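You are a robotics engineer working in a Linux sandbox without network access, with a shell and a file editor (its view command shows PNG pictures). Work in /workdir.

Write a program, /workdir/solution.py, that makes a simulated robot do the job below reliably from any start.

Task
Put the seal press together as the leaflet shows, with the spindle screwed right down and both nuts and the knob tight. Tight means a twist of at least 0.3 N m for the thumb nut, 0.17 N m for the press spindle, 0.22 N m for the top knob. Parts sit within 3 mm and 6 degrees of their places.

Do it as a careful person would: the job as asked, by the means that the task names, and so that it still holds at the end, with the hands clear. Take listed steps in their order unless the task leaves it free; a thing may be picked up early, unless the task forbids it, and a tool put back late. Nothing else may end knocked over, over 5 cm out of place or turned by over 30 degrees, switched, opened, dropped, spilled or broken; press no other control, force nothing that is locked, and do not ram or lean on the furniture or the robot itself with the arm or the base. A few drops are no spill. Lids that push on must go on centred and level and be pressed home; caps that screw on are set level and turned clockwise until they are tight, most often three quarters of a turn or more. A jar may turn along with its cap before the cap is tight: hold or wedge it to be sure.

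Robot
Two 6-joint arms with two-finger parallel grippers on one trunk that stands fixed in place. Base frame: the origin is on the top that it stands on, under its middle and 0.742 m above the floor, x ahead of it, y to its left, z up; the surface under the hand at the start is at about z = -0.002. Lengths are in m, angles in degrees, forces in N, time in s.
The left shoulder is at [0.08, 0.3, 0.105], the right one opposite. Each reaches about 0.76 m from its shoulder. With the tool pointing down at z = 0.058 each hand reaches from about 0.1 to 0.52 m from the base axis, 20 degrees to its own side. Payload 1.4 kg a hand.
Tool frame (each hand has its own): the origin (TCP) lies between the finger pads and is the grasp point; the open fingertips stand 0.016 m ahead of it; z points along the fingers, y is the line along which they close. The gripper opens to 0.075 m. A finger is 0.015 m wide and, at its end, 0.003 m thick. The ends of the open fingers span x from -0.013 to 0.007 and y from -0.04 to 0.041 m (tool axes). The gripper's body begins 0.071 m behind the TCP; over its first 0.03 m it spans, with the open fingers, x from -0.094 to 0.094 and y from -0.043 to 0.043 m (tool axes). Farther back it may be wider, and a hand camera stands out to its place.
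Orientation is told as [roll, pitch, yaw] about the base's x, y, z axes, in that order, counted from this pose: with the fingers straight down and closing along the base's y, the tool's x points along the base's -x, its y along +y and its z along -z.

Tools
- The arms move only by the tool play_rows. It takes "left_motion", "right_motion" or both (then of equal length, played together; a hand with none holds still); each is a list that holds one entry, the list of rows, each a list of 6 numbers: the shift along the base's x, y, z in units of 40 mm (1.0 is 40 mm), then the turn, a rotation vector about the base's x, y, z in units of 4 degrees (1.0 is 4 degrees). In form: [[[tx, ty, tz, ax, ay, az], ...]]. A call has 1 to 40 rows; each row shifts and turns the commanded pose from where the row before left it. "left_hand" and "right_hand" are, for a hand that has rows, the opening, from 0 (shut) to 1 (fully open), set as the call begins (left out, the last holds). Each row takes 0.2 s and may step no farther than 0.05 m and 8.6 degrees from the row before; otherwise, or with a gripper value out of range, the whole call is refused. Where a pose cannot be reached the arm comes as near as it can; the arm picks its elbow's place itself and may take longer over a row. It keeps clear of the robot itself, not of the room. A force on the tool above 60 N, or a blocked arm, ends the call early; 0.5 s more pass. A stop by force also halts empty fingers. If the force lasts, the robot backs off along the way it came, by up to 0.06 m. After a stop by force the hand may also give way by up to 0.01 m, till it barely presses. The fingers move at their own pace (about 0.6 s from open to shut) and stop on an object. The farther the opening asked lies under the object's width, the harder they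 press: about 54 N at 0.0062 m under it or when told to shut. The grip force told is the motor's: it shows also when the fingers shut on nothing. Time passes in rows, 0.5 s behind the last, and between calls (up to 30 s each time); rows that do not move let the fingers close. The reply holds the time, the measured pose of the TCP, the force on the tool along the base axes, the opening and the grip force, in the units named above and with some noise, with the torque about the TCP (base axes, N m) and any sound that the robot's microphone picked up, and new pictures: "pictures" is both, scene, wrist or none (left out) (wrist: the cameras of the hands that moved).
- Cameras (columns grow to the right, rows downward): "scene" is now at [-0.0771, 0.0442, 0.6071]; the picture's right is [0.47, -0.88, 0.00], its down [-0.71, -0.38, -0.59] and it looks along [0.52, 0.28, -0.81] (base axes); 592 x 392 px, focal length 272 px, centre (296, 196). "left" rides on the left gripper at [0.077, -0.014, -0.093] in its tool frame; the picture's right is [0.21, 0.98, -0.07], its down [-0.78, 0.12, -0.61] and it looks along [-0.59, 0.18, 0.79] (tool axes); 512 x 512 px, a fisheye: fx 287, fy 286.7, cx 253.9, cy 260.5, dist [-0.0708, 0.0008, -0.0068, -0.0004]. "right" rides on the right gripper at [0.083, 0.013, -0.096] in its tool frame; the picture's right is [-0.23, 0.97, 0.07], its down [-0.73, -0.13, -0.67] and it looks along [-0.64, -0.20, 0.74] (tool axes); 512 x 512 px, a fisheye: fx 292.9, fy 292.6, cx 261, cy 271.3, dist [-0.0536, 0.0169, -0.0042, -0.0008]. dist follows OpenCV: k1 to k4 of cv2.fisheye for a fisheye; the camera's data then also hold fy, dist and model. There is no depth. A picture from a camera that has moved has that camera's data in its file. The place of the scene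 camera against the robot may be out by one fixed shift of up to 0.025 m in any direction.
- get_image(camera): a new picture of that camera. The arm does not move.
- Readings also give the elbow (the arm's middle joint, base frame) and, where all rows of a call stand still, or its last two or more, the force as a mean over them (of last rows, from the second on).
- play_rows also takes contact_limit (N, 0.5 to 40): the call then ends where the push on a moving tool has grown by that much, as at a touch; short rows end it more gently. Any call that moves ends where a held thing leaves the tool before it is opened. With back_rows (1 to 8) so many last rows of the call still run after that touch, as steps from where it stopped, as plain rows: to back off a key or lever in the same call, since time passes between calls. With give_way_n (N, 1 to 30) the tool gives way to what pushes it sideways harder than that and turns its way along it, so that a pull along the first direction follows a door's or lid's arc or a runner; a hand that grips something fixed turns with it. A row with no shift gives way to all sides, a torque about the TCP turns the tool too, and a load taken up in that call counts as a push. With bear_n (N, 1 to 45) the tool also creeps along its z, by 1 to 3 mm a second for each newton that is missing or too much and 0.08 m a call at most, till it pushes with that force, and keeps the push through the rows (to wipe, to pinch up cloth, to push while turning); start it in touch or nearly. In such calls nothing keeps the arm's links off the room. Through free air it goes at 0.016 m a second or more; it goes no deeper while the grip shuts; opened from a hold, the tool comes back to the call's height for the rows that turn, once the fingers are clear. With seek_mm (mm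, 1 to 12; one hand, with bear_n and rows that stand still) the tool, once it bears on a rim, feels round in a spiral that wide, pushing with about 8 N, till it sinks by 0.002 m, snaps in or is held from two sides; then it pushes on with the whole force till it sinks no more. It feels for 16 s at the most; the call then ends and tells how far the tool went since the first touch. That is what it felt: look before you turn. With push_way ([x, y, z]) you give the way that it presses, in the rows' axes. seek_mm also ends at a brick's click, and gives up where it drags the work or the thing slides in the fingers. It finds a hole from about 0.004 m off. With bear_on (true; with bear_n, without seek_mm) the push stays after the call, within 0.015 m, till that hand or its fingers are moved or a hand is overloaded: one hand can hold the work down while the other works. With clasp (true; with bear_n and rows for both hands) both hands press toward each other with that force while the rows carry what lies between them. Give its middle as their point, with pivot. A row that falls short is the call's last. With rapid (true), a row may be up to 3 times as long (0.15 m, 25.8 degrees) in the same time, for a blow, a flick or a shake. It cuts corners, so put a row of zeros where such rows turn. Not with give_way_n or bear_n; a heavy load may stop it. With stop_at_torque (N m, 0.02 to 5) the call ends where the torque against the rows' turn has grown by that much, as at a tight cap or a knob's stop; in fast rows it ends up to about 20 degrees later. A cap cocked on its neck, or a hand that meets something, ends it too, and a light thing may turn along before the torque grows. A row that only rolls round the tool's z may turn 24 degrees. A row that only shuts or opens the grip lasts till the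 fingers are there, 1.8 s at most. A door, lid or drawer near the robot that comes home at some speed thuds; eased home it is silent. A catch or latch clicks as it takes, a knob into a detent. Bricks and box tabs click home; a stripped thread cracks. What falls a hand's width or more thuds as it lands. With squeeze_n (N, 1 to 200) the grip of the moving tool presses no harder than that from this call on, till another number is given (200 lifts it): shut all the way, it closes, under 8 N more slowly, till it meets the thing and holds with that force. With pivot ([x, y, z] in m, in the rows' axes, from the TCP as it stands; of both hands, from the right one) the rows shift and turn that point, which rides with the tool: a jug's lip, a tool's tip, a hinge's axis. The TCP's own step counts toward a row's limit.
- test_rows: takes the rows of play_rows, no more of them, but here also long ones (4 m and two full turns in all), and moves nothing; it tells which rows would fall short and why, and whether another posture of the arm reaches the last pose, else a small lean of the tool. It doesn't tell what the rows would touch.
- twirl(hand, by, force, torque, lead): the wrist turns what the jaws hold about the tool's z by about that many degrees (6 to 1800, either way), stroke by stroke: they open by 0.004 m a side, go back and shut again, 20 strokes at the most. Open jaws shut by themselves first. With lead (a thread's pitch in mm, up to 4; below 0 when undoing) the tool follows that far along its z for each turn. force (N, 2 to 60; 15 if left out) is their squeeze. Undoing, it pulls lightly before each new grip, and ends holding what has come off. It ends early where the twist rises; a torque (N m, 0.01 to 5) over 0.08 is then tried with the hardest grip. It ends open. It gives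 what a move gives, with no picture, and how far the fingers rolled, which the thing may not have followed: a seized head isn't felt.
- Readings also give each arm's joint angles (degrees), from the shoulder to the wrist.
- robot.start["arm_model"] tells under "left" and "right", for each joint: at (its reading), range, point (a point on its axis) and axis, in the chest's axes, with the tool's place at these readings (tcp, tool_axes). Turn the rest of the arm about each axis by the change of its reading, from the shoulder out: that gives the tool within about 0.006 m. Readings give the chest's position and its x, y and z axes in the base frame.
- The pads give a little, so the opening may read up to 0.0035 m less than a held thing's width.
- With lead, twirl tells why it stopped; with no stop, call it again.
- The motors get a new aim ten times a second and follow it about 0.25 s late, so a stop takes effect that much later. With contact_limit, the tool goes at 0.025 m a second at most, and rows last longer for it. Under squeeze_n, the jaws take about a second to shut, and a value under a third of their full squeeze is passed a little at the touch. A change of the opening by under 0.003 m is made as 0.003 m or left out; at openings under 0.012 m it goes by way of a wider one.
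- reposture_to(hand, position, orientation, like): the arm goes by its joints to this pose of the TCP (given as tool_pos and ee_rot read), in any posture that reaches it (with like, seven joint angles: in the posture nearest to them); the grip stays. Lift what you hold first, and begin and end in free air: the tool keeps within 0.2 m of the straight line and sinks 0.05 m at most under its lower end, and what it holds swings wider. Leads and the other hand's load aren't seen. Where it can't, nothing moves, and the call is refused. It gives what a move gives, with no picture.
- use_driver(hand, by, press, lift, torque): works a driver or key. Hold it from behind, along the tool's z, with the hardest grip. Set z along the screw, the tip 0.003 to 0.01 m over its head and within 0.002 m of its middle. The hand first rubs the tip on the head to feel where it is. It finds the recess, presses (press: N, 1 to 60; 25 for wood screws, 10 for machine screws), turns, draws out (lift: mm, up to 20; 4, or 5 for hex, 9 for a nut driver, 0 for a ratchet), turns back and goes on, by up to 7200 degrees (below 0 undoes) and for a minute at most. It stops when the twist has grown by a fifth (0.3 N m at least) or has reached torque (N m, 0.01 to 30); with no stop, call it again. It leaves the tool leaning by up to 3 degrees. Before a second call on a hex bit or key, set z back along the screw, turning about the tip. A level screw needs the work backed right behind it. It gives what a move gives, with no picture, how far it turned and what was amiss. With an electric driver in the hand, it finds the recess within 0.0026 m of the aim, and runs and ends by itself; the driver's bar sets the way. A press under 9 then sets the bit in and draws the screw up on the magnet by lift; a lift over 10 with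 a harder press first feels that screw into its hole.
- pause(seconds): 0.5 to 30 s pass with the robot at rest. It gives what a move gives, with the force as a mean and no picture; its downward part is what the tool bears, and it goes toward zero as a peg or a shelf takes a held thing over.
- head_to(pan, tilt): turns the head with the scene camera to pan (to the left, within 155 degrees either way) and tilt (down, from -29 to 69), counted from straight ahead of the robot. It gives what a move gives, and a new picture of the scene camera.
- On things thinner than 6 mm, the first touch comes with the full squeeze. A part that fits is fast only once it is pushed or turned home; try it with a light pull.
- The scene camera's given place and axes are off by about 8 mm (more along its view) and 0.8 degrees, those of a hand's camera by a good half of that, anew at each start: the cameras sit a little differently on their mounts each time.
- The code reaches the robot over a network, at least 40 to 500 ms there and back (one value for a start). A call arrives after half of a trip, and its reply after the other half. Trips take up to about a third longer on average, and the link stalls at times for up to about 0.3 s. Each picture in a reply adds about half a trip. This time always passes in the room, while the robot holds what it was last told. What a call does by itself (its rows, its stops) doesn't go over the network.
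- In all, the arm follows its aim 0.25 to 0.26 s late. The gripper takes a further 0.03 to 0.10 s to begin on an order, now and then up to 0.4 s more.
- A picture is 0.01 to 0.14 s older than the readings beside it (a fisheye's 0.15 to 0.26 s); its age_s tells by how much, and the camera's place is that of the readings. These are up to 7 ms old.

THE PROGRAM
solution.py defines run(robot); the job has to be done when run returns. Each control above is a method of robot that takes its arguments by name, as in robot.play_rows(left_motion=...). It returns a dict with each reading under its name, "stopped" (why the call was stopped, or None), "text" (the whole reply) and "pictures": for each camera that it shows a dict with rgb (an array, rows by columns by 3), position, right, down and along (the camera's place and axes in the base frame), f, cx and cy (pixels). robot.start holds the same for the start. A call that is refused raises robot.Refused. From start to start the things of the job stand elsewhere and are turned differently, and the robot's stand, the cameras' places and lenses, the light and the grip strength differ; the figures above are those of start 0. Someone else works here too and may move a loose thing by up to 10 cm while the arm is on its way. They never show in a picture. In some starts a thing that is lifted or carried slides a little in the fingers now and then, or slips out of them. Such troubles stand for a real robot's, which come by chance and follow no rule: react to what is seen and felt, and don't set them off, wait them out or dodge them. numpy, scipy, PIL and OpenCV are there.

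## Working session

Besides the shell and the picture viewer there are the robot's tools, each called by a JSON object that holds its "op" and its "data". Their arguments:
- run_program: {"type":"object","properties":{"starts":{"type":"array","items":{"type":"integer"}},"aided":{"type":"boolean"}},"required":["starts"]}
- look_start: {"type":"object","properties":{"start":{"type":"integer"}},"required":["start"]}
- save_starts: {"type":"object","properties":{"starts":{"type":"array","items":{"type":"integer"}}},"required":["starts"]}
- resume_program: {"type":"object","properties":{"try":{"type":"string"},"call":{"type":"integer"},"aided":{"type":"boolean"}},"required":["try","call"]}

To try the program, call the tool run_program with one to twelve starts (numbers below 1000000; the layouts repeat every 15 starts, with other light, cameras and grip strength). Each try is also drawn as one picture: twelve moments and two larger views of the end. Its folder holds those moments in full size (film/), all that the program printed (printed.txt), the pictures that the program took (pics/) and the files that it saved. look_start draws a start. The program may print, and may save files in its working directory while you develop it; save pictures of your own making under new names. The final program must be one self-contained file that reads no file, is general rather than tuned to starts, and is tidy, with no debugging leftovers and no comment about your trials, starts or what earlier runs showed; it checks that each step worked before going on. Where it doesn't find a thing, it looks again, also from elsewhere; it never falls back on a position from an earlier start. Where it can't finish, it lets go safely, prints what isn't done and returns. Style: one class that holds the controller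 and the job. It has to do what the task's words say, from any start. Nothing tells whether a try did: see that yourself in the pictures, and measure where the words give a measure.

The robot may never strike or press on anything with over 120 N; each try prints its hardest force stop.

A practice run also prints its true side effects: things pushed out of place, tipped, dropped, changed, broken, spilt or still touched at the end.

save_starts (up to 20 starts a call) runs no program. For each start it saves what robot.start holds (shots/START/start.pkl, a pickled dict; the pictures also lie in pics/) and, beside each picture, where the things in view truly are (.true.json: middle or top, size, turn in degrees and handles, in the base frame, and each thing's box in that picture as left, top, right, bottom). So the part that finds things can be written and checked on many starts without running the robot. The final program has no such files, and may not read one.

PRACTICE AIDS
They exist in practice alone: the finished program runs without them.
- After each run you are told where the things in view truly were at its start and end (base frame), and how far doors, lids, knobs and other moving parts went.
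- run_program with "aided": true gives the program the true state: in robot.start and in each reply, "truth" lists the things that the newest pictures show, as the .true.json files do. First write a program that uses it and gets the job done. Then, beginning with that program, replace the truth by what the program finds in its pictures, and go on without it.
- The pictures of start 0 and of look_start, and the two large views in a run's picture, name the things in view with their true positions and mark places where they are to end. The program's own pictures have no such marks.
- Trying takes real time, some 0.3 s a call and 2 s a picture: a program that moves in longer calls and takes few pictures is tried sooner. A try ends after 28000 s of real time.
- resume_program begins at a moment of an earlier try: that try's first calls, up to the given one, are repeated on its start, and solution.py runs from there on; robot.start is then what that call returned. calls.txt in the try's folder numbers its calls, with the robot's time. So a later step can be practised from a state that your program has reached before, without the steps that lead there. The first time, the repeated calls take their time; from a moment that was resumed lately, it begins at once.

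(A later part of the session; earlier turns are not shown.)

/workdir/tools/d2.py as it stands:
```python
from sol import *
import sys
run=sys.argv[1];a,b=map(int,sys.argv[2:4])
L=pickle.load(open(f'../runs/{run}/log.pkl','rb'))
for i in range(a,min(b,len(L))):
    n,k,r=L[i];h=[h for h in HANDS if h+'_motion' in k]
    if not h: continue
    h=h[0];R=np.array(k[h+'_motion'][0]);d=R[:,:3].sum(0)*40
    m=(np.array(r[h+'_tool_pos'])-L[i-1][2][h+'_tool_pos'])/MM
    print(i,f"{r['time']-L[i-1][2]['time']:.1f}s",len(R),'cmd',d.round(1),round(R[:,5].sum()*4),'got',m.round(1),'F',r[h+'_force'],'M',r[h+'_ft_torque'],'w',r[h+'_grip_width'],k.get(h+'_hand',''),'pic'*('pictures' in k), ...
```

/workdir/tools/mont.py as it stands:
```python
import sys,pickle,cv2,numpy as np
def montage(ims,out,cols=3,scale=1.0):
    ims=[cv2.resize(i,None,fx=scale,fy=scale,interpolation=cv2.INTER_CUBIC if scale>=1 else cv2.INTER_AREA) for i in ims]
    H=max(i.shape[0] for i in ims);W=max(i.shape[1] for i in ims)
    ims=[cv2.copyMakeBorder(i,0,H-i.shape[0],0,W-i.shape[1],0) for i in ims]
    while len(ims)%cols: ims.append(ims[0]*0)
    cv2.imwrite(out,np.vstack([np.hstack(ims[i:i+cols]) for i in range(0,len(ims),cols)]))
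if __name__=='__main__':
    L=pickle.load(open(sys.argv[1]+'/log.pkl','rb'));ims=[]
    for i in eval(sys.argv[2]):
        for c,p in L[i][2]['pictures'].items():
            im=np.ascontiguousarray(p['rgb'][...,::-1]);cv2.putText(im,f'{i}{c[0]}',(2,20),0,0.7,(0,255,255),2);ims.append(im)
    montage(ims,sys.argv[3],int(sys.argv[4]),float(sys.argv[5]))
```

```bash
cd /workdir && cat src/30_fit.py src/35_detect.py src/40_arm.py; cat tools/lg.sh tools/opt.py; cat tools/dev.py
```

```text
# ---------------------------------------------------------------- fitting outlines

def cast(shape, eye, ways):
    """How far each ray goes, and which solid it meets first (-1 for none)."""
    depth, which = np.full(len(ways), np.inf), np.full(len(ways), -1)
    for index, part in enumerate(shape):
        towards = part.middle - eye
        near = np.flatnonzero(towards @ towards - (ways @ towards) ** 2 < part.radius ** 2)
        if len(near):
            slope = ways[near] @ part.planes[:, :3].T + 1e-12
            reach = -(part.planes[:, :3] @ eye + part.planes[:, 3]) / slope
            enter = np.where(slope < 0, reach, 0).max(1)
            hit = (enter < np.where(slope > 0, reach, np.inf).min(1)) & (enter < depth[near])
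            depth[near[hit]], which[near[hit]] = enter[hit], index
    return depth, which


def outline(shape, eye, around=()):
    """Visible points where the paint changes, with the outline's run, its outward way and the contrast to expect."""
    rims = []
    for index, part in enumerate(shape):
        front = (part.planes[:, :3] @ eye + part.planes[:, 3] > 0)[part.faces]
        rim = front[:, 0] != front[:, 1]
        rims.append((part.points[rim], part.runs[rim], np.full(rim.sum(), index)))
    points, runs, owner = map(np.concatenate, zip(*rims))
    outward = unit(np.cross(runs, points - eye))
    outward *= np.sign(((points - np.array([part.middle for part in shape])[owner]) * outward).sum(1))[:, None]
    sights = np.vstack([points + 0.4 * MM * outward, points - 0.2 * MM * outward]) - eye
    depth, which = (values.reshape(2, -1) for values in cast([*shape, *around], eye, unit(sights)))
    paints = np.array([part.paint for part in [*shape, *around]] + [""])
    seen = (depth[0] > norm(points - eye) - 1.2 * MM) & (paints[which[0]] != paints[owner]) & (which[1] == owner)
    return points[seen], runs[seen], outward[seen], np.where(np.isin(paints[owner[seen]], PALE), 5, 9)


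def unshaded(colours, ground):
    """Stresses what a shadow on that ground can't explain."""
    ground = unit(ground)
    return 2.2 * colours - 1.4 * ground * (colours * ground).sum(-1, keepdims=True)


def find_edges(picture, marks, frame, reach, free):
    """For each point of an outline, the likeliest edge in the picture within reach (pixels)."""
    points, runs, outward, contrast = marks
    if len(points) < 6:
        return None
    pixels, ahead, beside = project(picture, carry(frame, [points, points + runs / 10, points + 0.1 * MM * outward]))
    along = unit(ahead - pixels)
    across = along[:, ::-1] * [1, -1]
    gain = ((beside - pixels) * across).sum(1) / (0.1 * MM)
    length = np.minimum(10 * norm(ahead - pixels), 4)
    keep = (sample(free, pixels[None])[0] > 0) & (length > 0.15)
    if keep.sum() < 6:
        return None
    shown = length[keep].sum() / length.sum()
    points, outward, contrast, pixels, along, across, gain, length = (
        values[keep] for values in (points, outward, contrast, pixels, along, across, gain, length))
    steps = np.arange(-np.ceil(reach) - 1.5, np.ceil(reach) + 1.6, 0.5)
    line = pixels[:, None] + steps[:, None] * across[:, None]
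    profile = sum(sample(picture["light"], line + side * along[:, None]) for side in (-1, 0, 1)) / 3
    behind = np.where(gain[:, None] > 0, profile[:, -4:].mean(1), profile[:, :4].mean(1))[:, None]
    slope = norm(unshaded(profile[:, 2:] - profile[:, :-2], behind))
    tone = unshaded(160 * np.sqrt(profile + 0.01), np.sqrt(behind + 0.01))
    peak = (slope[:, 1:-1] >= slope[:, :-2]) & (slope[:, 1:-1] > slope[:, 2:]) & (sample(free, line)[:, 2:-2] > 0)
    strength = norm(tone[:, 3:-1] - tone[:, 1:-3]) * peak
    steps = steps[2:-2]
    rows, best = np.arange(len(pixels)), (strength ** 0.7 * np.exp(-(steps / reach) ** 2)).argmax(1)
    before, top, after = (slope[rows, best + step] for step in range(3))
    offset = steps[best] + np.clip(0.25 * (before - after) / np.minimum(before - 2 * top + after, -1e-9), -0.25, 0.25)
    return Record(pixels=pixels, across=across, length=length, shown=shown, offset=offset,
                  weight=length * np.clip(strength[rows, best] / contrast - 0.35, 0, 1),
                  slopes=np.c_[outward, np.cross(points, outward)] * gain[:, None])


def fit_outline(picture, marks, start, prior, doubt, reaches, free):
    """Moves an outline onto the picture's edges. Poses are in the camera's axes; doubt is the prior's covariance.
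    The score is the share of the outline that shows; it has to show in every direction."""
    belief = np.linalg.inv(doubt)
    frame, edges = start, None
    for reach in reaches:
        edges = find_edges(picture, marks, frame, reach, free)
        if edges is None:
            return None
        pull = belief @ gap(prior, frame)
        edges.miss = edges.offset
        for width in np.linspace(reach / 2, max(reach / 6, 0.45), 5):
            weight = edges.weight / 3 / (1 + (edges.miss / width) ** 2 / 2) ** 2 / max(width, 1.0) ** 2
            edges.knowledge = edges.slopes.T @ (edges.slopes * weight[:, None])
            step = np.linalg.solve(edges.knowledge + belief, edges.slopes.T @ (weight * edges.offset) - pull)
            edges.miss = edges.offset - edges.slopes @ step
        frame = nudge(frame, step)
    edges.frame = frame
    edges.support = edges.weight * np.exp(-edges.miss ** 2 / 2)
    facing = (edges.across @ turn(Z, np.arange(12) * 15 * DEG)[:, :2, 0].T) ** 4
    weakest = ((edges.support @ facing + 2) / (edges.length @ facing + 2)).min()
    edges.score = min(edges.support.sum() / edges.length.sum(), 1.5 * weakest)
    return edges


def square_vote(picture, frame):
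    """A complex number whose angle is four times the turn of the spindle's square against that frame."""
    tone, square, vote = np.sqrt(picture["light"]), SHAPES["spindle"][2], 0
    for spin in np.arange(30) * 3 * DEG:
        turned = frame @ turn(Z, spin)
        eye = inverse(turned)[:3, 3]
        seen = cast(SHAPES["spindle"], eye, unit(square.points - eye))[0] > norm(square.points - eye) - 0.5 * MM
        pixels, ahead = project(picture, carry(turned, [square.points[seen], (square.points + square.runs)[seen]]))
        along = unit(ahead - pixels)[:, None]
        line = pixels[:, None] + np.arange(-2, 3)[:, None] * along[..., ::-1] * [1, -1]
        before, after = sample(tone, line - along), sample(tone, line + along)
        sharpness = norm(np.diff(before + after, axis=1)).max(1) - norm(after - before).max(1)
        vote += max(sharpness.mean(), 0) ** 2 * np.exp(4j * spin)
    return vote


def blot(mask, picture, shape, frame, rim=3):
    """Clears a shape, given in the camera's axes, and a rim round it out of a mask."""
    for part in shape:
        points = carry(frame, np.vstack([part.corners, part.points[::3]]))
        points = unit(points[points[:, 2] > 0.005])
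        if len(points) > 2:
            ring = points[cv2.convexHull(np.float32(points[:, :2] / points[:, 2:]), returnPoints=False).ravel()]
            ring = np.linspace(ring, np.roll(ring, -1, 0), 8, axis=1).reshape(-1, 3)
            pixels = [project(picture, ring).round().astype(np.int32)]
            cv2.polylines(cv2.fillPoly(mask, pixels, 0), pixels, True, 0, 2 * rim)
    return mask



# ---------------------------------------------------------------- colours

PAINTS = {  # logarithms of red to green, of green to blue and of brightness to the table's: their means and spreads
    "black": ((0.12, 0.05, -1.8), (0.2, 0.22, 0.75)), "hole": ((0.7, 0.1, -2), (1.5, 0.8, 0.9)),
    "green": ((-0.2, 0.24, -1.8), (0.22, 0.2, 0.7)), "brass": ((0.55, 1.25, -0.8), (0.3, 0.5, 0.75)),
    "copper": ((1.1, 0.7, -1.05), (0.3, 0.4, 0.7)), "red": ((1.6, 0.1, -1.15), (0.45, 0.45, 0.7)),
    "steel": ((0.1, 0.05, -0.5), (0.22, 0.25, 0.9)), "square": ((0.08, 0, -0.35), (0.22, 0.25, 0.9)),
    "thread": ((0.08, 0, -0.1), (0.22, 0.25, 0.9)), "polish": ((0.17, 0, 0), (0.3, 0.3, 0.7)),
    "wood": ((0.5, 0.85, -0.6), (0.22, 0.45, 0.7)),
}


def tints(light, ground):
    """The colours as PAINTS gives them; half of the table's own tint is taken for the camera's cast."""
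    light = light / np.sqrt(ground * ground.mean(-1, keepdims=True))
    red, green, blue = np.moveaxis(np.log(light + 0.03 + 0.03 * light.mean(-1, keepdims=True)), -1, 0)
    return np.stack([red - green, green - blue, (red + green + blue) / 3], -1)


def paint_maps(picture, table, span):
    """How much each pixel looks like each paint (and unlike the table within span pixels of it), and like a rim."""
    filled = np.where(table[..., None], picture["rgb"], np.median(picture["rgb"][table > 0], 0).astype(np.uint8))
    ground = (cv2.medianBlur(filled, 2 * min(int(span), 120) + 1) / np.float32(160)) ** 2.2 + 1e-3
    tint, width = tints(picture["light"], ground), max(int(span / 40), 1) * 2 + 1
    plain = np.exp(-norm((tint - tints(ground, ground)) / np.float32([0.25, 0.3, 0.6])) ** 2)
    rough = np.clip(norm(cv2.morphologyEx(tint, cv2.MORPH_GRADIENT, np.ones((width, width)))) / 0.6 - 0.1, 0.05, 1)
    odd = {"polish": 1 - 0.4 * plain, "steel": rough, "thread": rough, "square": rough}
    return {"rim": rough, **{paint: odd.get(paint, 1 - 0.9 * plain) * np.exp(-norm((tint - mean) / spread) ** 2 / 6)
                             for paint, (mean, spread) in zip(PAINTS, np.float32(list(PAINTS.values())))}}


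def top_points(shape, reach, count):
    """For each paint and for the rim, some points that show it from above within that reach of the origin."""
    grid = np.stack(np.meshgrid(np.arange(-114, 115, 2), np.arange(-48, 49, 2), 0), -1)[:, :, 0] * MM
    ways = unit(grid.reshape(-1, 3) - 10 * Z)
    depth, which = cast(shape, 10 * Z, ways)
    rim = cv2.erode(np.uint8(which >= 0).reshape(grid.shape[:2]), np.ones((3, 3))).ravel() == 0
    near = np.random.default_rng(0).permutation(np.flatnonzero((which >= 0) & (norm(grid).ravel() < reach)))
    points, paints = 10 * Z + ways[near] * depth[near, None], np.array([part.paint for part in shape])[which[near]]
    groups = {"rim": rim[near], **{paint: paints == paint for paint in np.unique(paints)}}
    return {paint: points[group][:count] for paint, group in groups.items() if group.any()}


def paint_shares(picture, maps, probes, frames):
    """How well each paint bears out each of these poses (in the camera's axes)."""
    return np.array([sample(maps[paint], project(picture, carry(frames, points))).mean(1) for paint, points in probes.items()])


def leaflet_face(across, up):
    """Points of a leaflet of width 1, from the middle of its front edge."""
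    return np.stack([across, 0.36 * up, 0.015 + 0.617 * up], -1)


def find_leaflet(picture, frame):
    """Pose and width of the leaflet, a sheet with print up to its edges that stands behind that frame and faces it."""
    tone = np.log(picture["light"] + 0.02)
    paper = cv2.morphologyEx(tone, cv2.MORPH_CLOSE, np.ones((7, 7)))
    ink = np.float32((paper - tone).mean(2) > 0.15) * picture["free"]
    ink = np.minimum(4 * cv2.GaussianBlur(ink, (0, 0), 4), 1)
    run = np.linspace(-0.47, 0.47, 12)
    rim = np.vstack([np.c_[run, 0 * run + side][:, ::order] for side in (-0.5, 0.5) for order in (1, -1)])
    marks = leaflet_face(*np.vstack([rim * scale + [0, 0.5] for scale in (0.5, 0.8, 1.15, 0.985, 1.015)]).T)
    random, span = np.random.default_rng(0), np.array([0.3, 0.12, 15 * DEG, 0.07])
    guesses = random.uniform(-1, 1, (10000, 4))
    for spread in 0.15 * 0.8 ** np.arange(12):
        x, y, spin, width = ([0, 0.24, 0, 0.42] + span * guesses.clip(-1, 1)).T
        poses = shift(x, y) @ turn(Z, spin)
        pixels = project(picture, carry(frame @ poses, marks * width[:, None, None]))
        inks, tones = sample(ink, pixels).reshape(-1, 5, len(rim)), sample(paper, pixels).reshape(-1, 5, len(rim), 3)
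        edge = np.minimum(norm(tones[:, 3] - tones[:, 4]), 1) ** 0.5 * sample(picture["free"], pixels[:, -len(rim):])
        order = np.argsort(-(inks[:, 0] + inks[:, 1] - inks[:, 2] + 2 * edge).mean(1))[:100]
        guesses = np.vstack([guesses[order], guesses[order.repeat(20)] + spread * random.normal(size=(2000, 4))])
    return poses[order[0]], width[order[0]]

# ---------------------------------------------------------------- the arms

BONES = (((0, 0, 0), Z), ((0.02, 0, 0), Y), ((0, 0, 0.264), Y), ((-0.06, 0, 0.245), Y), ((0, 0, 0.074), -X), ((0, 0, 0), Z))
HAND = shift(0.044, 0, 0.1663)
LIMITS = np.array([[-145, -85, 30, -86, -85, -115], [145, 115, 160, 86, 85, 115]]) * DEG
HOME = np.array([0, 24.8, 73, 82.2, 0, 0]) * DEG
PARKING = np.array([30, -35, 115, 84, 0, 0]) * DEG
MASSES = ((1, 1.2, (0, 0, 0.13)), (2, 0.85, (-0.03, 0, 0.12)), (3, 0.8, (0, 0, 0.066)), (5, 0.5, (0, 0, 0.076)))
DEAD_BAND = np.array([0.17, 0.29, 0.16, 0.52, 0.47, 0.58]) * DEG  # how far a joint trails its aim
PLAY = np.array([0.11, 0.05, 0.02, 0.04, 0.04, 0.04]) * DEG  # the share of that which the readings don't show
FULL_OPENING = 0.075
FORK = 0.013  # the opening for pushing a part
STEEPEST = 47 * DEG  # how far the hand may lean where it grips on the table
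PALM = [box("finger", 100, 92, -100, -65, -44)]
LIMBS = {1: [box("robot", 76, 90, -35, 300, spacing=20)], 2: [box("robot", 76, 80, -35, 280, -60, spacing=20)],
         3: [box("robot", 130, 76, -30, 110, -25, spacing=20)],
         6: [box("robot", 200, 130, -160, -45, 3, spacing=20), box("robot", 66, 110, -45, 16, -26, spacing=20)]}
NECK = [lathe("robot", [(58, -20), (58, 25)], sides=12), lathe("robot", [(36, 0), (36, 110)], sides=12),
        *moved([lathe("robot", [(26, 0), (26, 450)], sides=12)], shift(z=0.08) @ turn(Y, -19 * DEG))]
TABLE = [box("table", 3000, 3000, -200, 0, spacing=500)]


def beads(start, end, count, radius):
    return np.c_[np.linspace(start, end, count), np.full(count, radius)] * MM


ARM_BEADS = {1: beads((0, 0, 130), (0, 0, 264), 3, 42), 2: beads((-60, 0, 0), (-60, 0, 245), 6, 38),
             3: beads((-55, 0, 70), (0, 0, 70), 2, 42), 5: beads((0, 0, 25), (0, 0, 60), 2, 36)}
HAND_BEADS = np.vstack([*(beads((-82, y, -79), (-8, y, -79), 4, 14) for y in (-32, -11, 11, 32)),
                        beads((15, 0, -100), (60, 0, -100), 3, 12)])
FINGER_BEADS = np.vstack([beads((5, 1.5, 13), (5, 2, -12), 6, 1.5), beads((-4, 1.5, 13), (-26, 2, -12), 7, 1.5),
                          beads((4, 3, 2), (4, 5, -12), 3, 2.5), beads((-12, 3, 2), (-25, 5, -12), 3, 2.5),
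                          *(beads((x, y, -20), (far, out, -56), 5, 4) for x, far in ((2, 2), (-14, -31), (-30, -64))
                            for y, out in ((5, 8), (7, 21)))])


def skeleton(joints):
    """The frames of the six links and of the tool, from the arm's foot."""
    frames = [np.eye(4)]
    for (bone, axis), angle in zip(BONES, np.moveaxis(joints, -1, 0)):
        frames.append(frames[-1] @ shift(*bone) @ turn(axis, angle))
    return frames[1:] + [frames[-1] @ HAND]


def fold(radius, height):
    """Shoulder and elbow angles that put the end of the forearm there."""
    upper, fore = 0.264, np.hypot(0.06, 0.245)
    bend = np.arccos(np.clip((radius ** 2 + height ** 2 - upper ** 2 - fore ** 2) / (2 * upper * fore), -1, 1))
    shoulder = np.arctan2(radius, height) - np.arctan2(fore * np.sin(bend), upper + fore * np.cos(bend))
    return shoulder, bend + np.arctan2(0.06, 0.245)


def solve_joints(tool):
    wrist = (tool @ inverse(HAND))[..., :3, 3]
    swing = heading(wrist)
    axes = turn(Z, -swing) @ tool
    pitch = np.arctan2(axes[..., 0, 2], axes[..., 2, 2]) % (2 * np.pi)
    lean, roll = np.arcsin(np.clip(axes[..., 1, 2], -1, 1)), np.arctan2(axes[..., 1, 0], axes[..., 1, 1])
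    shoulder, elbow = fold(norm(wrist[..., :2]) - 0.02 - 0.074 * np.sin(pitch), wrist[..., 2] - 0.074 * np.cos(pitch))
    return np.stack([swing, shoulder, elbow, pitch - shoulder - elbow, lean, roll], -1)


def joint_room(joints):
    return np.minimum(joints - LIMITS[0], LIMITS[1] - joints).min(-1)


def weight_torques(joints):
    frames, torques = skeleton(joints), np.zeros(np.shape(joints))
    for link, mass, centre in MASSES:
        centre = (frames[link] @ shift(*centre))[..., :3, 3]
        for joint in range(1, min(link, 4) + 1):
            lever, axis = centre - frames[joint][..., :3, 3], frames[joint][..., :3, :3] @ BONES[joint][1]
            torques[..., joint] += 9.81 * mass * (lever[..., 0] * axis[..., 1] - lever[..., 1] * axis[..., 0])
    return torques


def hoist(joints, height, radius):
    """The posture with the end of the forearm at least that high and at most that far out."""
    radius_now, _, height_now = skeleton(joints * [0, 1, 1, 1, 1, 1])[3][:3, 3]
    shoulder, elbow = fold(min(radius_now, radius) - 0.02, max(height_now, height))
    return np.array([joints[0], shoulder, elbow, min(joints[1:4].sum() - shoulder - elbow, 80 * DEG), *joints[4:]])


def spread_rows(corners, stride=1.0):
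    """Postures, one for each row, along straight lines of the joints; they begin and end gently."""
    fine = np.vstack([np.linspace(start, end, 12) for start, end in zip(corners, corners[1:])])
    tools = skeleton(fine)[-1]
    steps = gap(tools[:-1], tools[1:])
    effort = np.r_[0, np.cumsum(np.maximum(norm(steps[:, :3]) / 0.046, norm(steps[:, 3:]) / (7.5 * DEG)))]
    count = int(effort[-1] / stride + min(2.4, 1 + 2 * effort[-1]))
    speed = np.minimum(np.minimum(np.arange(count), np.arange(count)[::-1]) * 0.4 + 0.45, 1)
    marks = np.cumsum(speed) / speed.sum() * effort[-1]
    return np.stack([np.interp(marks, effort, column) for column in fine.T], -1)


def room_between(points, radii, solids, enough=0.04):
    """For each set of beads, its distance from the nearest solid."""
    room = np.full(points.shape[:-1], enough)
    radii = np.broadcast_to(radii, room.shape)
    low, high = points.min((0, 1)) - enough - radii.max(), points.max((0, 1)) + enough + radii.max()
    for part in solids:
        if (part.corners.max(0) > low).all() and (part.corners.min(0) < high).all():
            near = ((points - part.middle) ** 2) @ np.ones(3) < (part.radius + radii + enough) ** 2
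            outside = (points[near] @ part.planes[:, :3].T + part.planes[:, 3]).max(1)
            room[near] = np.minimum(room[near], outside - radii[near])
    return room.min(1)

#!/bin/bash
# lg.sh run from to [grep -v pattern] [width]
awk -v a=$2 -v b=$3 '{n=substr($1,2)+0} n>=a && n<=b' /workdir/runs/$1/dev.txt | grep -v " > \|stops so far" | grep -Ev "${4:-see }" | sed 's/ tcp \[[^]]*\]//; s/ None//; s/; the commanded.*//' | cut -c1-${5:-170}
OPT.update(trace="locate fetch take seize put_down shove staging drag bring set_on set_right hover pass_gate push_home start_thread is_fast screw_down tighten height_on_seat let_go")


# ================================================================ development only
import glob, json, os, pickle, sys, time, traceback
cv2.setNumThreads(1)
np.set_printoptions(suppress=True, linewidth=200, precision=2)
NAMES = {"counter die": "die", "spring sleeve": "sleeve", "die plate": "plate", "press bridge": "bridge", "thumb nut": "nut",
         "press spindle": "spindle", "fly arm": "fly arm", "top knob": "knob", "spindle block": "block"}
U6 = np.array([MM] * 3 + [DEG] * 3)


def shelve(index, reply):
    os.makedirs("my", exist_ok=True)
    for camera, p in reply["pictures"].items():
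        if "rgb" in p:
            p["file"] = os.path.abspath(f"my/{index}_{camera}.png")
            cv2.imwrite(p["file"], p.pop("rgb")[..., ::-1])


class Dev(SealPress):
    out, log, depth = None, [], 0

    def say(self, *a):
        text = " ".join(map(str, a))
        text = text if "\n" in text else " ".join(text.replace("[ ", "[").replace(" ]", "]").replace(", ", " ").split()).replace("[ ", "[")
        print(f"[{len(Dev.log)} {self.reply.get('time', 0):.0f}s]" + " " * Dev.depth, text, file=Dev.out or sys.stdout, flush=True)

    def call(self, name, **k):
        if Dev.out and Dev.log:
            shelve(len(Dev.log), Dev.log[-1][2])
        super().call(name, **k)
        r = self.reply
        Dev.log.append((name, k, r))
        if r["stopped"]:
            self.say("STOPPED", name, r["stopped"])
        extra = [l for l in r["text"].split("\n") if l.split(":")[0] not in self.robot.start["text"] and "joints allow" not in l and "mean force" not in l and l != r["stopped"] and "stops so far" not in l]
        if extra:
            self.say("TEXT", extra)
        if os.path.exists("/workdir/STOP"):
            raise KeyboardInterrupt

    def truth_of(self, thing):
        T = [t for t in self.reply.get("truth") or [] if NAMES.get(t["name"]) == thing.kind]
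        if not T:
            return ""
        top = max(p.corners[:, 2].max() for p in SHAPES[thing.kind]) * self.size
        c = carry(self.place(thing), [0, 0, top / 2])
        t = min(T, key=lambda t: norm(t["centre"] - c))
        return f"err {((c - t['centre']) / MM).round(1)} true {t['centre']} yaw {t['yaw']} tilt {t['tilt']}"

    def match(self, picture, shape, view, free, around=()):
        self.last_prior = view(self.mean)
        self.last_fit = super().match(picture, shape, view, free, around)
        return self.last_fit

    def sight_fingers(self, picture):
        super().sight_fingers(picture)
        self.say("fingers", self.last_fit and round(self.last_fit.score, 2), round(self.surprise), self.mean[picture["arm"].mount] / U6)

    def sight(self, thing, picture, *a, **k):
        self.surprise, self.last_fit = -1, None
        ok = super().sight(thing, picture, *a, **k)
        f = self.last_fit
        if f is not None:
            held = any(a.held is thing for a in self.arms)
            self.note(thing, picture, f, ok)
            self.say("see", thing.kind, "held" * held, "OK" if ok else "no", f"sc {f.score:.2f} sh {f.shown:.2f} len {f.length.sum():.0f} d {norm(f.frame[:3, 3]):.2f} chi {self.surprise:.0f}",
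                     (gap(self.last_prior, f.frame) / U6).round(1), self.truth_of(thing))
        return ok

    def note(self, thing, picture, f, ok):
        self.reply.setdefault("fits", []).append(dict(
            kind=thing.kind, ok=ok, frame=f.frame, prior=self.last_prior, score=f.score, pixels=f.pixels.astype(np.float32), support=(f.support / f.length).astype(np.float32),
            held=any(a.held is thing for a in self.arms), size=self.size, fitted=thing.fitted, camera=picture["arm"].hand if picture["arm"] else "scene", eye=self.camera(picture),
            free=cv2.imencode(".png", picture["free"])[1],
            around=[(o.kind, rescaled(inverse(self.place(thing)) @ self.place(o), 1 / self.size)) for o in self.things if o is not thing and o.found]))

    def status(self, thing, label=""):
        arm = self.worker
        T = inverse(self.place(self.base)) @ self.place(thing)
        self.say(label, f"w {arm.width / MM:.1f} F {self.reply[arm.hand + '_force']} M {self.reply[arm.hand + '_ft_torque']}",
                 f"part {(T[:3, 3] / self.mm).round(1)} lag {((arm.aim - arm.joints) / DEG).round(1)} roll {arm.joints[5] / DEG:.0f}", self.truth_of(thing).split("true")[-1])

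    def report(self):
        m = self.mean
        B = self.place(self.base)
        self.say("k", round(self.size, 4), "table", m[self.table_slot] / MM, "base", B[:3, 3] / MM, round(heading(B[:, 0]) / DEG, 2))
        for a in self.arms:
            if a.lessons:
                self.say(a.hand, "off", m[a.offset] / DEG, "shift", m[a.shift] / MM, "give", m[a.give][1:5] / DEG, "play", m[a.play] / DEG, "mount", m[a.mount] / U6)

    def mark(self, label, prefix="mark"):
        if not Dev.out:
            return
        state = {k: v for k, v in self.__dict__.items() if k not in ("robot", "reply", "last_fit")}
        key = (self.reply["time"], self.reply["left_tool_pos"], self.reply["right_tool_pos"])
        pickle.dump((key, state), open(f"{prefix}_{len(Dev.log):04d}_{label}.pkl", "wb"))
        prefix == "mark" and self.say("=== MARK", label, f"cpu {time.process_time():.0f} wall {time.time() - Dev.t0:.0f}")

    def resume(self):
        r = self.robot.start
        best = []
        for p in glob.glob("/workdir/runs/*_start%s/mark_*.pkl" % os.getcwd().split("start")[-1]):
            key, state = pickle.load(open(p, "rb"))
            best.append((abs(key[0] - r["time"]) * 1e-4 + norm(np.r_[key[1], key[2]] - np.r_[r["left_tool_pos"], r["right_tool_pos"]]), p))
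        e, p = min(best)
        self.say("resumed", p, e)
        self.__dict__.update(pickle.load(open(p, "rb"))[1])
        return p

    def step(self, kind, x):
        self.mark(kind.replace(" ", ""))
        self.report()
        if len(self.done) >= OPT.get("steps", 99):
            raise KeyboardInterrupt
        return super().step(kind, x)

    def judge(self, kind, picture, *a):
        merit, place, fit = super().judge(kind, picture, *a)
        if fit is not None and hasattr(fit, "colours") and fit.score > 0.45:
            self.say("see cand", kind, f"face {np.arccos(place[2, 2].clip(-1, 1)) / DEG:.0f} m {merit:.2f} sc {fit.score:.2f} col {fit.colours.min():.2f} sh {fit.shown:.2f} len {fit.length.sum():.0f}", (place[:3, 3] / MM).round())
        return merit, place, fit

    def welcome(self, thing, place, picture, fit):
        super().welcome(thing, place, picture, fit)
        self.note(thing, picture, fit, thing.found)
        self.say("FOUND", thing.kind, thing.found, f"face {np.arccos(place[2, 2].clip(-1, 1)) / DEG:.0f} sc {fit.score:.2f} col {fit.colours.min():.2f} len {fit.length.sum():.0f} chi {self.surprise:.0f}", (self.middle(thing) / MM).round(), self.truth_of(thing))

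    def discover(self, picture, things):
        self.mark("look", "look")
        super().discover(picture, things)
        if not all(t.found for t in things):
            self.say("not found", [t.kind for t in things if not t.found])

    def recover(self):
        self.say("!!! TROUBLE", sys.exc_info()[1], "@", ">".join(f.name for f in traceback.extract_tb(sys.exc_info()[2]) if f.name != "outer"))
        super().recover()
        self.mark("recovered")


def traced(name):
    inner = getattr(Dev, name)

    def outer(self, *a, **k):
        def short(v):
            if isinstance(v, Record):
                return getattr(v, "hand", None) or getattr(v, "kind", "rec")
            if isinstance(v, np.ndarray):
                return str((v[:3, 3] / MM).round(1)) if v.shape == (4, 4) else str((v / DEG).round()) if v.shape == (6,) else str(v.round(3)) if v.size < 6 else f"arr{v.shape}"
            if isinstance(v, (list, tuple)):
                return "(" + ",".join(map(short, v[:4])) + ")"
            return "pic" if isinstance(v, dict) else f"{v:.4f}" if isinstance(v, float) else "fn" if callable(v) else str(v)
        self.say(">", name, *map(short, a), *(f"{n}={short(v)}" for n, v in k.items()))
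        Dev.depth += 1
        try:
            result = inner(self, *a, **k)
        finally:
            Dev.depth -= 1
        arm = next((v for v in a if isinstance(v, Record) and hasattr(v, "hand")), self.worker)
        info = ""
        if arm:
            info = f"w {arm.width / MM:.1f} F {self.reply[arm.hand + '_force']} M {self.reply[arm.hand + '_ft_torque']} tcp {(self.tool(arm)[:3, 3] / MM).round(1)}"
            if arm.held:
                T = inverse(self.place(self.base)) @ self.place(arm.held)
                info += f" part {(T[:3, 3] / self.mm).round(1)} tilt {(T[:2, 2] / DEG).round(1)} yaw {heading(T[:, 0]) / DEG:.1f}"
        thing = arm and (arm.held or next((v for v in a if isinstance(v, Record) and hasattr(v, "kind")), None))
        self.say("<", name, short(result), info, self.truth_of(thing).split("true")[-1] if thing else "")
        return result
    setattr(Dev, name, outer)


OPT = {}
exec(open("/workdir/tools/opt.py").read())
for _name in OPT.get("trace", "").split():
    if hasattr(Dev, _name):
        traced(_name)


def run(robot):
    Dev.out, Dev.t0 = open("dev.txt", "w"), time.time()
    job = Dev.__new__(Dev)
    job.robot, job.reply = robot, robot.start
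    try:
        if robot.start["time"] > 1:
            job.resume()
        else:
            job.__init__(robot)
        if "experiment" in OPT:
            OPT["experiment"](job)
        else:
            job.work()
    except BaseException:
        job.say(traceback.format_exc())
        print(traceback.format_exc()[-300:])
    job.mark("end")
    for index, (name, k, r) in enumerate([("start", {}, robot.start)] + Dev.log):
        shelve(index, r)
    pickle.dump([("start", {}, robot.start)] + Dev.log, open("log.pkl", "wb"))
```

```bash
cd /workdir && for r in runs/019_*; do echo $r; grep "TROUBLE" $r/dev.txt | cut -c1-170 | awk '!s[$4 $5 $6 $7 $8 $9 $10 $11 $12 $13]++ || NR<3' | head -8; done
```

```text
runs/019_start33
[519 1012s] !!! TROUBLE the right arm did not arrive (None) @ step>height_on_seat>view>travel
runs/019_start35
[255 368s] !!! TROUBLE the nut is not in the fingers @ step>fetch>take>sight_load>check_grip
[300 460s] !!! TROUBLE the right arm did not arrive (stopped in row 8 (right hand): the held thing left the tool; the commanded pose is now the measured one) @ step>bring
[399 617s] !!! TROUBLE the nut does not catch its thread @ step>set_on>start_thread
runs/019_start37
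runs/019_start41
[485 874s] !!! TROUBLE the right arm did not arrive (None) @ step>bring>travel
[511 921s] !!! TROUBLE the right arm did not arrive (None) @ step>bring>travel
runs/019_start42
[189 253s] !!! TROUBLE the right arm did not arrive (stopped in row 6 (right hand): the held thing left the tool; the commanded pose is now the measured one) @ step>bring
[228 352s] !!! TROUBLE the plate is not to be found @ step>fetch>locate
runs/019_start43
[101 155s] !!! TROUBLE the sleeve is not where it was @ step>fetch>take>seize
[169 259s] !!! TROUBLE the right arm did not arrive (stopped in row 7 (right hand): the held thing left the tool; the commanded pose is now the measured one) @ step>bring
[207 379s] !!! TROUBLE the plate is not to be found @ step>fetch>locate
runs/019_start44
[329 509s] !!! TROUBLE the fingers met something at the nut @ step>fetch>take>seize
runs/019_start45
[347 509s] !!! TROUBLE the plate does not go on @ step>set_on>pass_gate
[760 1362s] !!! TROUBLE the fingers met something at the knob @ step>fetch>take>seize
[793 1435s] !!! TROUBLE the knob is not where it was @ step>fetch>take>seize
runs/019_start46
[473 935s] !!! TROUBLE the spindle can't be taken @ step>fetch
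[553 1177s] !!! TROUBLE the spindle can't be taken @ step>fetch
runs/019_start47
[204 318s] !!! TROUBLE the bridge is not where it was @ step>fetch>take>seize
runs/019_start48
[602 1092s] !!! TROUBLE the knob is not on its thread @ step>screw_down
[603 1097s] !!! TROUBLE the right arm did not arrive (None) @ step>fetch>locate>view>travel
[639 1200s] !!! TROUBLE the knob is not to be found @ step>fetch>locate
runs/019_start50
[233 377s] !!! TROUBLE the nut is not where it was @ step>fetch>take>seize
[240 391s] !!! TROUBLE the nut is not where it was @ step>fetch>take>seize
```

```bash
cd /workdir && tools/lg.sh 019_start41 470 660 "see |FOUND" 200 | head -60; python3 tools/d2.py 019_start41 483 487
```

```text
[471 844s]   < let_go w 43.5 F [0.3 0.0 -2.7] M [0.03 -0.04 0.04]
[471 844s]  < put_down w 43.5 F [0.3 0.0 -2.7] M [0.03 -0.04 0.04]
[473 848s]  < locate w 74.5 F [-5.4 0.9 -2.2] M [-0.06 -0.02 -0.05] [0.391 -0.376 0.016] yaw -2.0 tilt 90
[482 866s]   < seize w 31.6 F [-3.6 1.6 2.3] M [-0.12 0.0 0.08] part [-167.9 120.2 12.5] tilt [-37.9 43.] yaw -2.3 [0.391 -0.376 0.016] yaw -2.0 tilt 90
[484 868s]  < take w 31.6 F [-0.1 1.0 -4.7] M [0.0 -0.08 -0.04] part [-180.4 131.8 40.1] tilt [-38. 42.9] yaw 153.8 [0.393 -0.392 0.045] yaw 5.0 tilt 89
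[484 868s] < fetch w 31.6 F [-0.1 1.0 -4.7] M [0.0 -0.08 -0.04] part [-180.4 131.8 40.1] tilt [-38. 42.9] yaw 153.8 [0.393 -0.392 0.045] yaw 5.0 tilt 89
[485 874s] !!! TROUBLE the right arm did not arrive (None) @ step>bring>travel
[488 883s]  < hover w 31.6 F [-2.7 2.2 -2.5] M [-0.06 0.07 0.08] part [-134.5 86.4 21.6] tilt [-37.8 43.1] yaw 21.1 [0.388 -0.325 0.026] yaw -3.0 tilt 91
[497 892s]  < let_go w 43.5 F [0.1 -0.4 -3.0] M [-0.09 -0.03 0.03]
[497 892s] < put_down w 43.5 F [0.1 -0.4 -3.0] M [-0.09 -0.03 0.03]
[497 892s] === MARK recovered cpu 57 wall 1007
[497 892s] < height_on_seat w 43.5 F [0.1 -0.4 -3.0] M [-0.09 -0.03 0.03] [0.389 -0.323 0.016] yaw -3.0 tilt 90
[499 896s]  < locate w 74.5 F [-1.0 0.3 -2.5] M [0.04 -0.05 -0.07] [0.389 -0.323 0.016] yaw -3.0 tilt 90
[508 913s]   < seize w 31.6 F [-2.9 1.8 0.8] M [-0.09 0.03 0.02] part [-135.1 81.6 13.1] tilt [-37. 43.7] yaw 140.9 [0.39 -0.323 0.016] yaw -3.0 tilt 91
[510 916s]  < take w 31.6 F [1.1 0.1 -5.1] M [0.0 -0.05 -0.08] part [-147.3 93.9 38.8] tilt [-37.1 43.6] yaw 150.0 [0.391 -0.341 0.043] yaw 4.0 tilt 89
[510 916s] < fetch w 31.6 F [1.1 0.1 -5.1] M [0.0 -0.05 -0.08] part [-147.3 93.9 38.8] tilt [-37.1 43.6] yaw 150.0 [0.391 -0.341 0.043] yaw 4.0 tilt 89
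[511 921s] !!! TROUBLE the right arm did not arrive (None) @ step>bring>travel
[514 930s]  < hover w 31.6 F [1.1 0.2 -0.8] M [-0.09 0.06 0.04] part [-134. 84.4 23.4] tilt [-37.7 43.2] yaw -21.0 [0.388 -0.324 0.025] yaw -8.0 tilt 91
[523 940s]  < let_go w 43.5 F [-0.3 0.8 -1.4] M [-0.09 -0.02 0.03]
[523 940s] < put_down w 43.5 F [-0.3 0.8 -1.4] M [-0.09 -0.02 0.03]
[523 940s] === MARK recovered cpu 61 wall 1061
[523 940s] < height_on_seat w 43.5 F [-0.3 0.8 -1.4] M [-0.09 -0.02 0.03] [0.389 -0.322 0.016] yaw -3.0 tilt 90
[525 944s]  < locate w 74.5 F [4.5 -0.8 1.0] M [0.02 0.01 -0.03] [0.389 -0.322 0.016] yaw -3.0 tilt 90
[534 962s]   < seize w 31.6 F [-2.4 1.1 2.6] M [-0.06 0.04 0.07] part [-133.7 80.9 13.2] tilt [-37.3 43.5] yaw 140.9 [0.389 -0.322 0.016] yaw -3.0 tilt 90
[536 964s]  < take w 31.6 F [1.1 -0.5 -4.4] M [0.04 -0.05 -0.04] part [-147.4 93.5 37.1] tilt [-37.4 43.4] yaw 149.3 [0.392 -0.341 0.041] yaw 6.0 tilt 89
[536 964s] < fetch w 31.6 F [1.1 -0.5 -4.4] M [0.04 -0.05 -0.04] part [-147.4 93.5 37.1] tilt [-37.4 43.4] yaw 149.3 [0.392 -0.341 0.041] yaw 6.0 tilt 89
[537 970s] !!! TROUBLE the right arm did not arrive (None) @ step>bring>travel
[540 978s]  < hover w 31.6 F [-0.3 -0.6 -1.1] M [-0.09 0.07 0.09] part [-135.3 84.6 26.3] tilt [-37.6 43.2] yaw 58.7 [0.389 -0.326 0.028] yaw -8.0 tilt 91
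[551 990s]  < let_go w 43.5 F [0.5 -0.8 -0.5] M [-0.08 -0.08 0.05]
[551 990s] < put_down w 43.5 F [0.5 -0.8 -0.5] M [-0.08 -0.08 0.05]
[551 990s] === MARK recovered cpu 66 wall 1110
[551 990s] < height_on_seat w 43.5 F [0.5 -0.8 -0.5] M [-0.08 -0.08 0.05] [0.389 -0.325 0.016] yaw -3.0 tilt 90
[553 995s]  < locate w 74.5 F [-4.4 0.4 -1.4] M [0.03 0.0 -0.03] [0.389 -0.325 0.016] yaw -3.0 tilt 90
[562 1012s]   < seize w 31.6 F [-2.6 1.3 2.3] M [-0.14 -0.01 0.09] part [-135.6 82.2 14.2] tilt [-37. 43.8] yaw -64.4 [0.39 -0.325 0.016] yaw -4.0 tilt 90
[564 1015s]  < take w 31.6 F [0.7 -0.6 -5.3] M [-0.01 -0.07 -0.06] part [-149.8 93.9 38.7] tilt [-36.7 44.] yaw 172.3 [0.393 -0.343 0.042] yaw 4.0 tilt 89
[564 1015s] < fetch w 31.6 F [0.7 -0.6 -5.3] M [-0.01 -0.07 -0.06] part [-149.8 93.9 38.7] tilt [-36.7 44.] yaw 172.3 [0.393 -0.343 0.042] yaw 4.0 tilt 89
[565 1021s] !!! TROUBLE the right arm did not arrive (None) @ step>bring>travel
[568 1029s]  < hover w 31.6 F [-1.2 1.0 -1.6] M [-0.03 0.07 0.05] part [-135. 84.3 22.4] tilt [-37.6 43.2] yaw 21.7 [0.388 -0.325 0.024] yaw -1.0 tilt 90
[577 1039s]  < let_go w 43.8 F [2.1 -1.7 -1.0] M [-0.06 -0.05 0.05]
[577 1039s] < put_down w 43.8 F [2.1 -1.7 -1.0] M [-0.06 -0.05 0.05]
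[577 1039s] === MARK recovered cpu 70 wall 1161
[577 1039s] < height_on_seat w 43.8 F [2.1 -1.7 -1.0] M [-0.06 -0.05 0.05] [0.389 -0.324 0.016] yaw -3.0 tilt 90
[579 1043s]  < locate w 74.8 F [-5.1 1.1 -0.9] M [0.02 -0.03 -0.02] [0.389 -0.324 0.016] yaw -3.0 tilt 90
[588 1061s]   < seize w 31.6 F [-2.6 1.8 1.9] M [-0.07 -0.03 -0.01] part [-136.8 82. 11.8] tilt [-36.9 43.8] yaw 149.0 [0.39 -0.324 0.016] yaw -5.0 tilt 91
[590 1063s]  < take w 31.6 F [4.6 -2.1 -4.2] M [-0.01 -0.04 -0.01] part [-148.6 94.6 36.6] tilt [-37.2 43.4] yaw 148.0 [0.391 -0.342 0.042] yaw 7.0 tilt 89
[590 1063s] < fetch w 31.6 F [4.6 -2.1 -4.2] M [-0.01 -0.04 -0.01] part [-148.6 94.6 36.6] tilt [-37.2 43.4] yaw 148.0 [0.391 -0.342 0.042] yaw 7.0 tilt 89
[591 1069s] !!! TROUBLE the right arm did not arrive (None) @ step>bring>travel
[594 1078s]  < hover w 31.6 F [0.6 0.7 -0.9] M [-0.1 0.08 0.07] part [-134.3 81.4 24.8] tilt [-37.4 43.4] yaw -148.8 [0.389 -0.322 0.029] yaw -14.0 tilt 92
[604 1088s]  < let_go w 43.5 F [0.7 0.0 -2.2] M [-0.07 0.01 -0.03]
[604 1088s] < put_down w 43.5 F [0.7 0.0 -2.2] M [-0.07 0.01 -0.03]
[604 1088s] === MARK recovered cpu 75 wall 1217
[604 1088s] < height_on_seat w 43.5 F [0.7 0.0 -2.2] M [-0.07 0.01 -0.03] [0.39 -0.321 0.016] yaw -3.0 tilt 90
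[606 1093s]  < locate w 74.5 F [-4.6 -0.3 -1.5] M [0.07 0.0 -0.04] [0.39 -0.321 0.016] yaw -3.0 tilt 90
[615 1110s]   < seize w 31.6 F [-4.6 2.3 1.1] M [-0.05 -0.02 -0.01] part [-135.6 79. 13.5] tilt [-37. 43.8] yaw 140.5 [0.391 -0.321 0.016] yaw -4.0 tilt 91
[617 1113s]  < take w 31.6 F [0.3 -0.8 -4.9] M [-0.01 -0.04 -0.06] part [-150.1 91.8 39.3] tilt [-36.9 43.8] yaw 151.5 [0.394 -0.341 0.042] yaw 4.0 tilt 89
[617 1113s] < fetch w 31.6 F [0.3 -0.8 -4.9] M [-0.01 -0.04 -0.06] part [-150.1 91.8 39.3] tilt [-36.9 43.8] yaw 151.5 [0.394 -0.341 0.042] yaw 4.0 tilt 89
[618 1118s] !!! TROUBLE the right arm did not arrive (None) @ step>bring>travel
[621 1127s]  < hover w 31.6 F [-1.6 1.0 -1.9] M [-0.07 0.06 0.08] part [-135.6 83.2 25.7] tilt [-37.7 43.2] yaw 32.1 [0.389 -0.324 0.027] yaw -8.0 tilt 92
[631 1137s]  < let_go w 43.5 F [2.7 -1.2 -1.6] M [-0.1 -0.04 0.08]
[631 1137s] < put_down w 43.5 F [2.7 -1.2 -1.6] M [-0.1 -0.04 0.08]Traceback (most recent call last):
  File "/workdir/tools/d2.py", line 4, in <module>
    L=pickle.load(open(f'../runs/{run}/log.pkl','rb'))
                  ~~~~^^^^^^^^^^^^^^^^^^^^^^^^^^^^^^^
FileNotFoundError: [Errno 2] No such file or directory: '../runs/019_start41/log.pkl'
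```

```bash
cd /workdir && cat tools/d2.py tools/rp.py tools/show.py tools/ed.py; python3 tools/d2.py 019_start33 517 520; python3 tools/d2.py 019_start48 594 604
```

```text
from sol import *
import sys
run=sys.argv[1];a,b=map(int,sys.argv[2:4])
L=pickle.load(open(f'../runs/{run}/log.pkl','rb'))
for i in range(a,min(b,len(L))):
    n,k,r=L[i];h=[h for h in HANDS if h+'_motion' in k]
    if not h: continue
    h=h[0];R=np.array(k[h+'_motion'][0]);d=R[:,:3].sum(0)*40
    m=(np.array(r[h+'_tool_pos'])-L[i-1][2][h+'_tool_pos'])/MM
    print(i,f"{r['time']-L[i-1][2]['time']:.1f}s",len(R),'cmd',d.round(1),round(R[:,5].sum()*4),'got',m.round(1),'F',r[h+'_force'],'M',r[h+'_ft_torque'],'w',r[h+'_grip_width'],k.get(h+'_hand',''),'pic'*('pictures' in k),'yaw',r[h+'_ee_rot'][2],[(t['yaw']) for t in r.get('truth') or [] if norm(np.subtract(t['centre'],r[h+'_tool_pos']))<.04 and t['name'] in('thumb nut','press spindle','top knob')])
# replay helper: state before a discover + picture
from sol import *
import sol
from show import load,rgb
from mont import montage
_L={}
def at(run,n,cls=Dev):
    if run not in _L:_L.clear();_L[run]=load(run)
    L=_L[run]
    j=cls.__new__(cls);j.__dict__.update(pickle.load(open(glob.glob(f'/workdir/runs/{run}/look_{n:04d}_*.pkl')[0],'rb'))[1])
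    j.reply=dict(L[n][2]);j.reply['fits']=[]
    c=list(j.reply['pictures'])[0];rgb(j.reply['pictures'][c])
    p=j.develop(j.reply['pictures'][c],None if c=='scene' else j.arms[HANDS.index(c)])
    return j,p
def looks(run):return sorted(int(f.split('_')[-2]) for f in glob.glob(f'/workdir/runs/{run}/look_*.pkl'))
# show.py run "[ids]" [zoom=1] [crop x,y,w,h or -] [cols] [overlay=1]
import sys,pickle,cv2,numpy as np,glob
from mont import montage
def load(run):
    L=pickle.load(open(glob.glob(f'/workdir/runs/{run}*/log.pkl')[0] if not glob.glob(f'/workdir/runs/{run}/log.pkl') else f'/workdir/runs/{run}/log.pkl','rb'))
    return L
def rgb(p):
    if 'rgb' not in p:p['rgb']=cv2.imdecode(p['png'],1) if 'png' in p else cv2.imread(p['file'])[...,::-1].copy()
    return p['rgb']
def draw(r,c,z=1,box=None,overlay=True):
    p=r['pictures'][c];im=np.ascontiguousarray(rgb(p)[...,::-1]);x,y,w,h=box or (0,0,im.shape[1],im.shape[0])
    im=cv2.resize(im[y:y+h,x:x+w],None,fx=z,fy=z,interpolation=cv2.INTER_CUBIC);im=(255*(im/255.)**0.75).astype(np.uint8)
    for f in r.get('fits',[]) if overlay else []:
        if f['camera']!=c:continue
        for uv,s in zip(f['pixels'],f['support']):
            u,v=((uv-[x,y]+.5)*z-.5).round().astype(int);cv2.circle(im,(int(u),int(v)),int(z>1.5),(0,255,0) if s>.5 and f['ok'] else (0,255,255) if s>.5 else (255,0,255),-1)
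    return im
if __name__=='__main__':
    a=sys.argv+[None]*6;L=load(a[1]);ims=[]
    for i in eval(a[2]):
        for c in L[i][2]['pictures']:
            im=draw(L[i][2],c,float(a[3] or 1),eval(a[4]) if a[4] and a[4]!='-' else None,a[6]!='0');cv2.putText(im,f'{i}{c[0]}',(2,20),0,0.7,(0,255,255),2);ims.append(im)
    montage(ims,'/workdir/tmp/a.png',int(a[5] or 3))
def sub(f,*pairs):
    p=f'/workdir/src/{f}' if '/' not in f else f'/workdir/{f}';s=open(p).read()
    for a,b in zip(pairs[::2],pairs[1::2]):
        assert s.count(a)==1,(f,s.count(a),a[:70]);s=s.replace(a,b)
    open(p,'w').write(s)
def meth(f,name,new):
    import re
    p=f'/workdir/src/{f}';s=open(p).read()
    m=re.search(r'^( *)def %s\(.*?(?=\n\n(?:\1(?:def |@|# ---)|\n))'%name,s+'\n\n\n',re.S|re.M);assert m,name
    open(p,'w').write(s[:m.start()]+new.strip('\n')+(s[m.end():] or '\n'))Traceback (most recent call last):
  File "/workdir/tools/d2.py", line 4, in <module>
    L=pickle.load(open(f'../runs/{run}/log.pkl','rb'))
                  ~~~~^^^^^^^^^^^^^^^^^^^^^^^^^^^^^^^
FileNotFoundError: [Errno 2] No such file or directory: '../runs/019_start33/log.pkl'
Traceback (most recent call last):
  File "/workdir/tools/d2.py", line 4, in <module>
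    L=pickle.load(open(f'../runs/{run}/log.pkl','rb'))
                  ~~~~^^^^^^^^^^^^^^^^^^^^^^^^^^^^^^^
FileNotFoundError: [Errno 2] No such file or directory: '../runs/019_start48/log.pkl'
```

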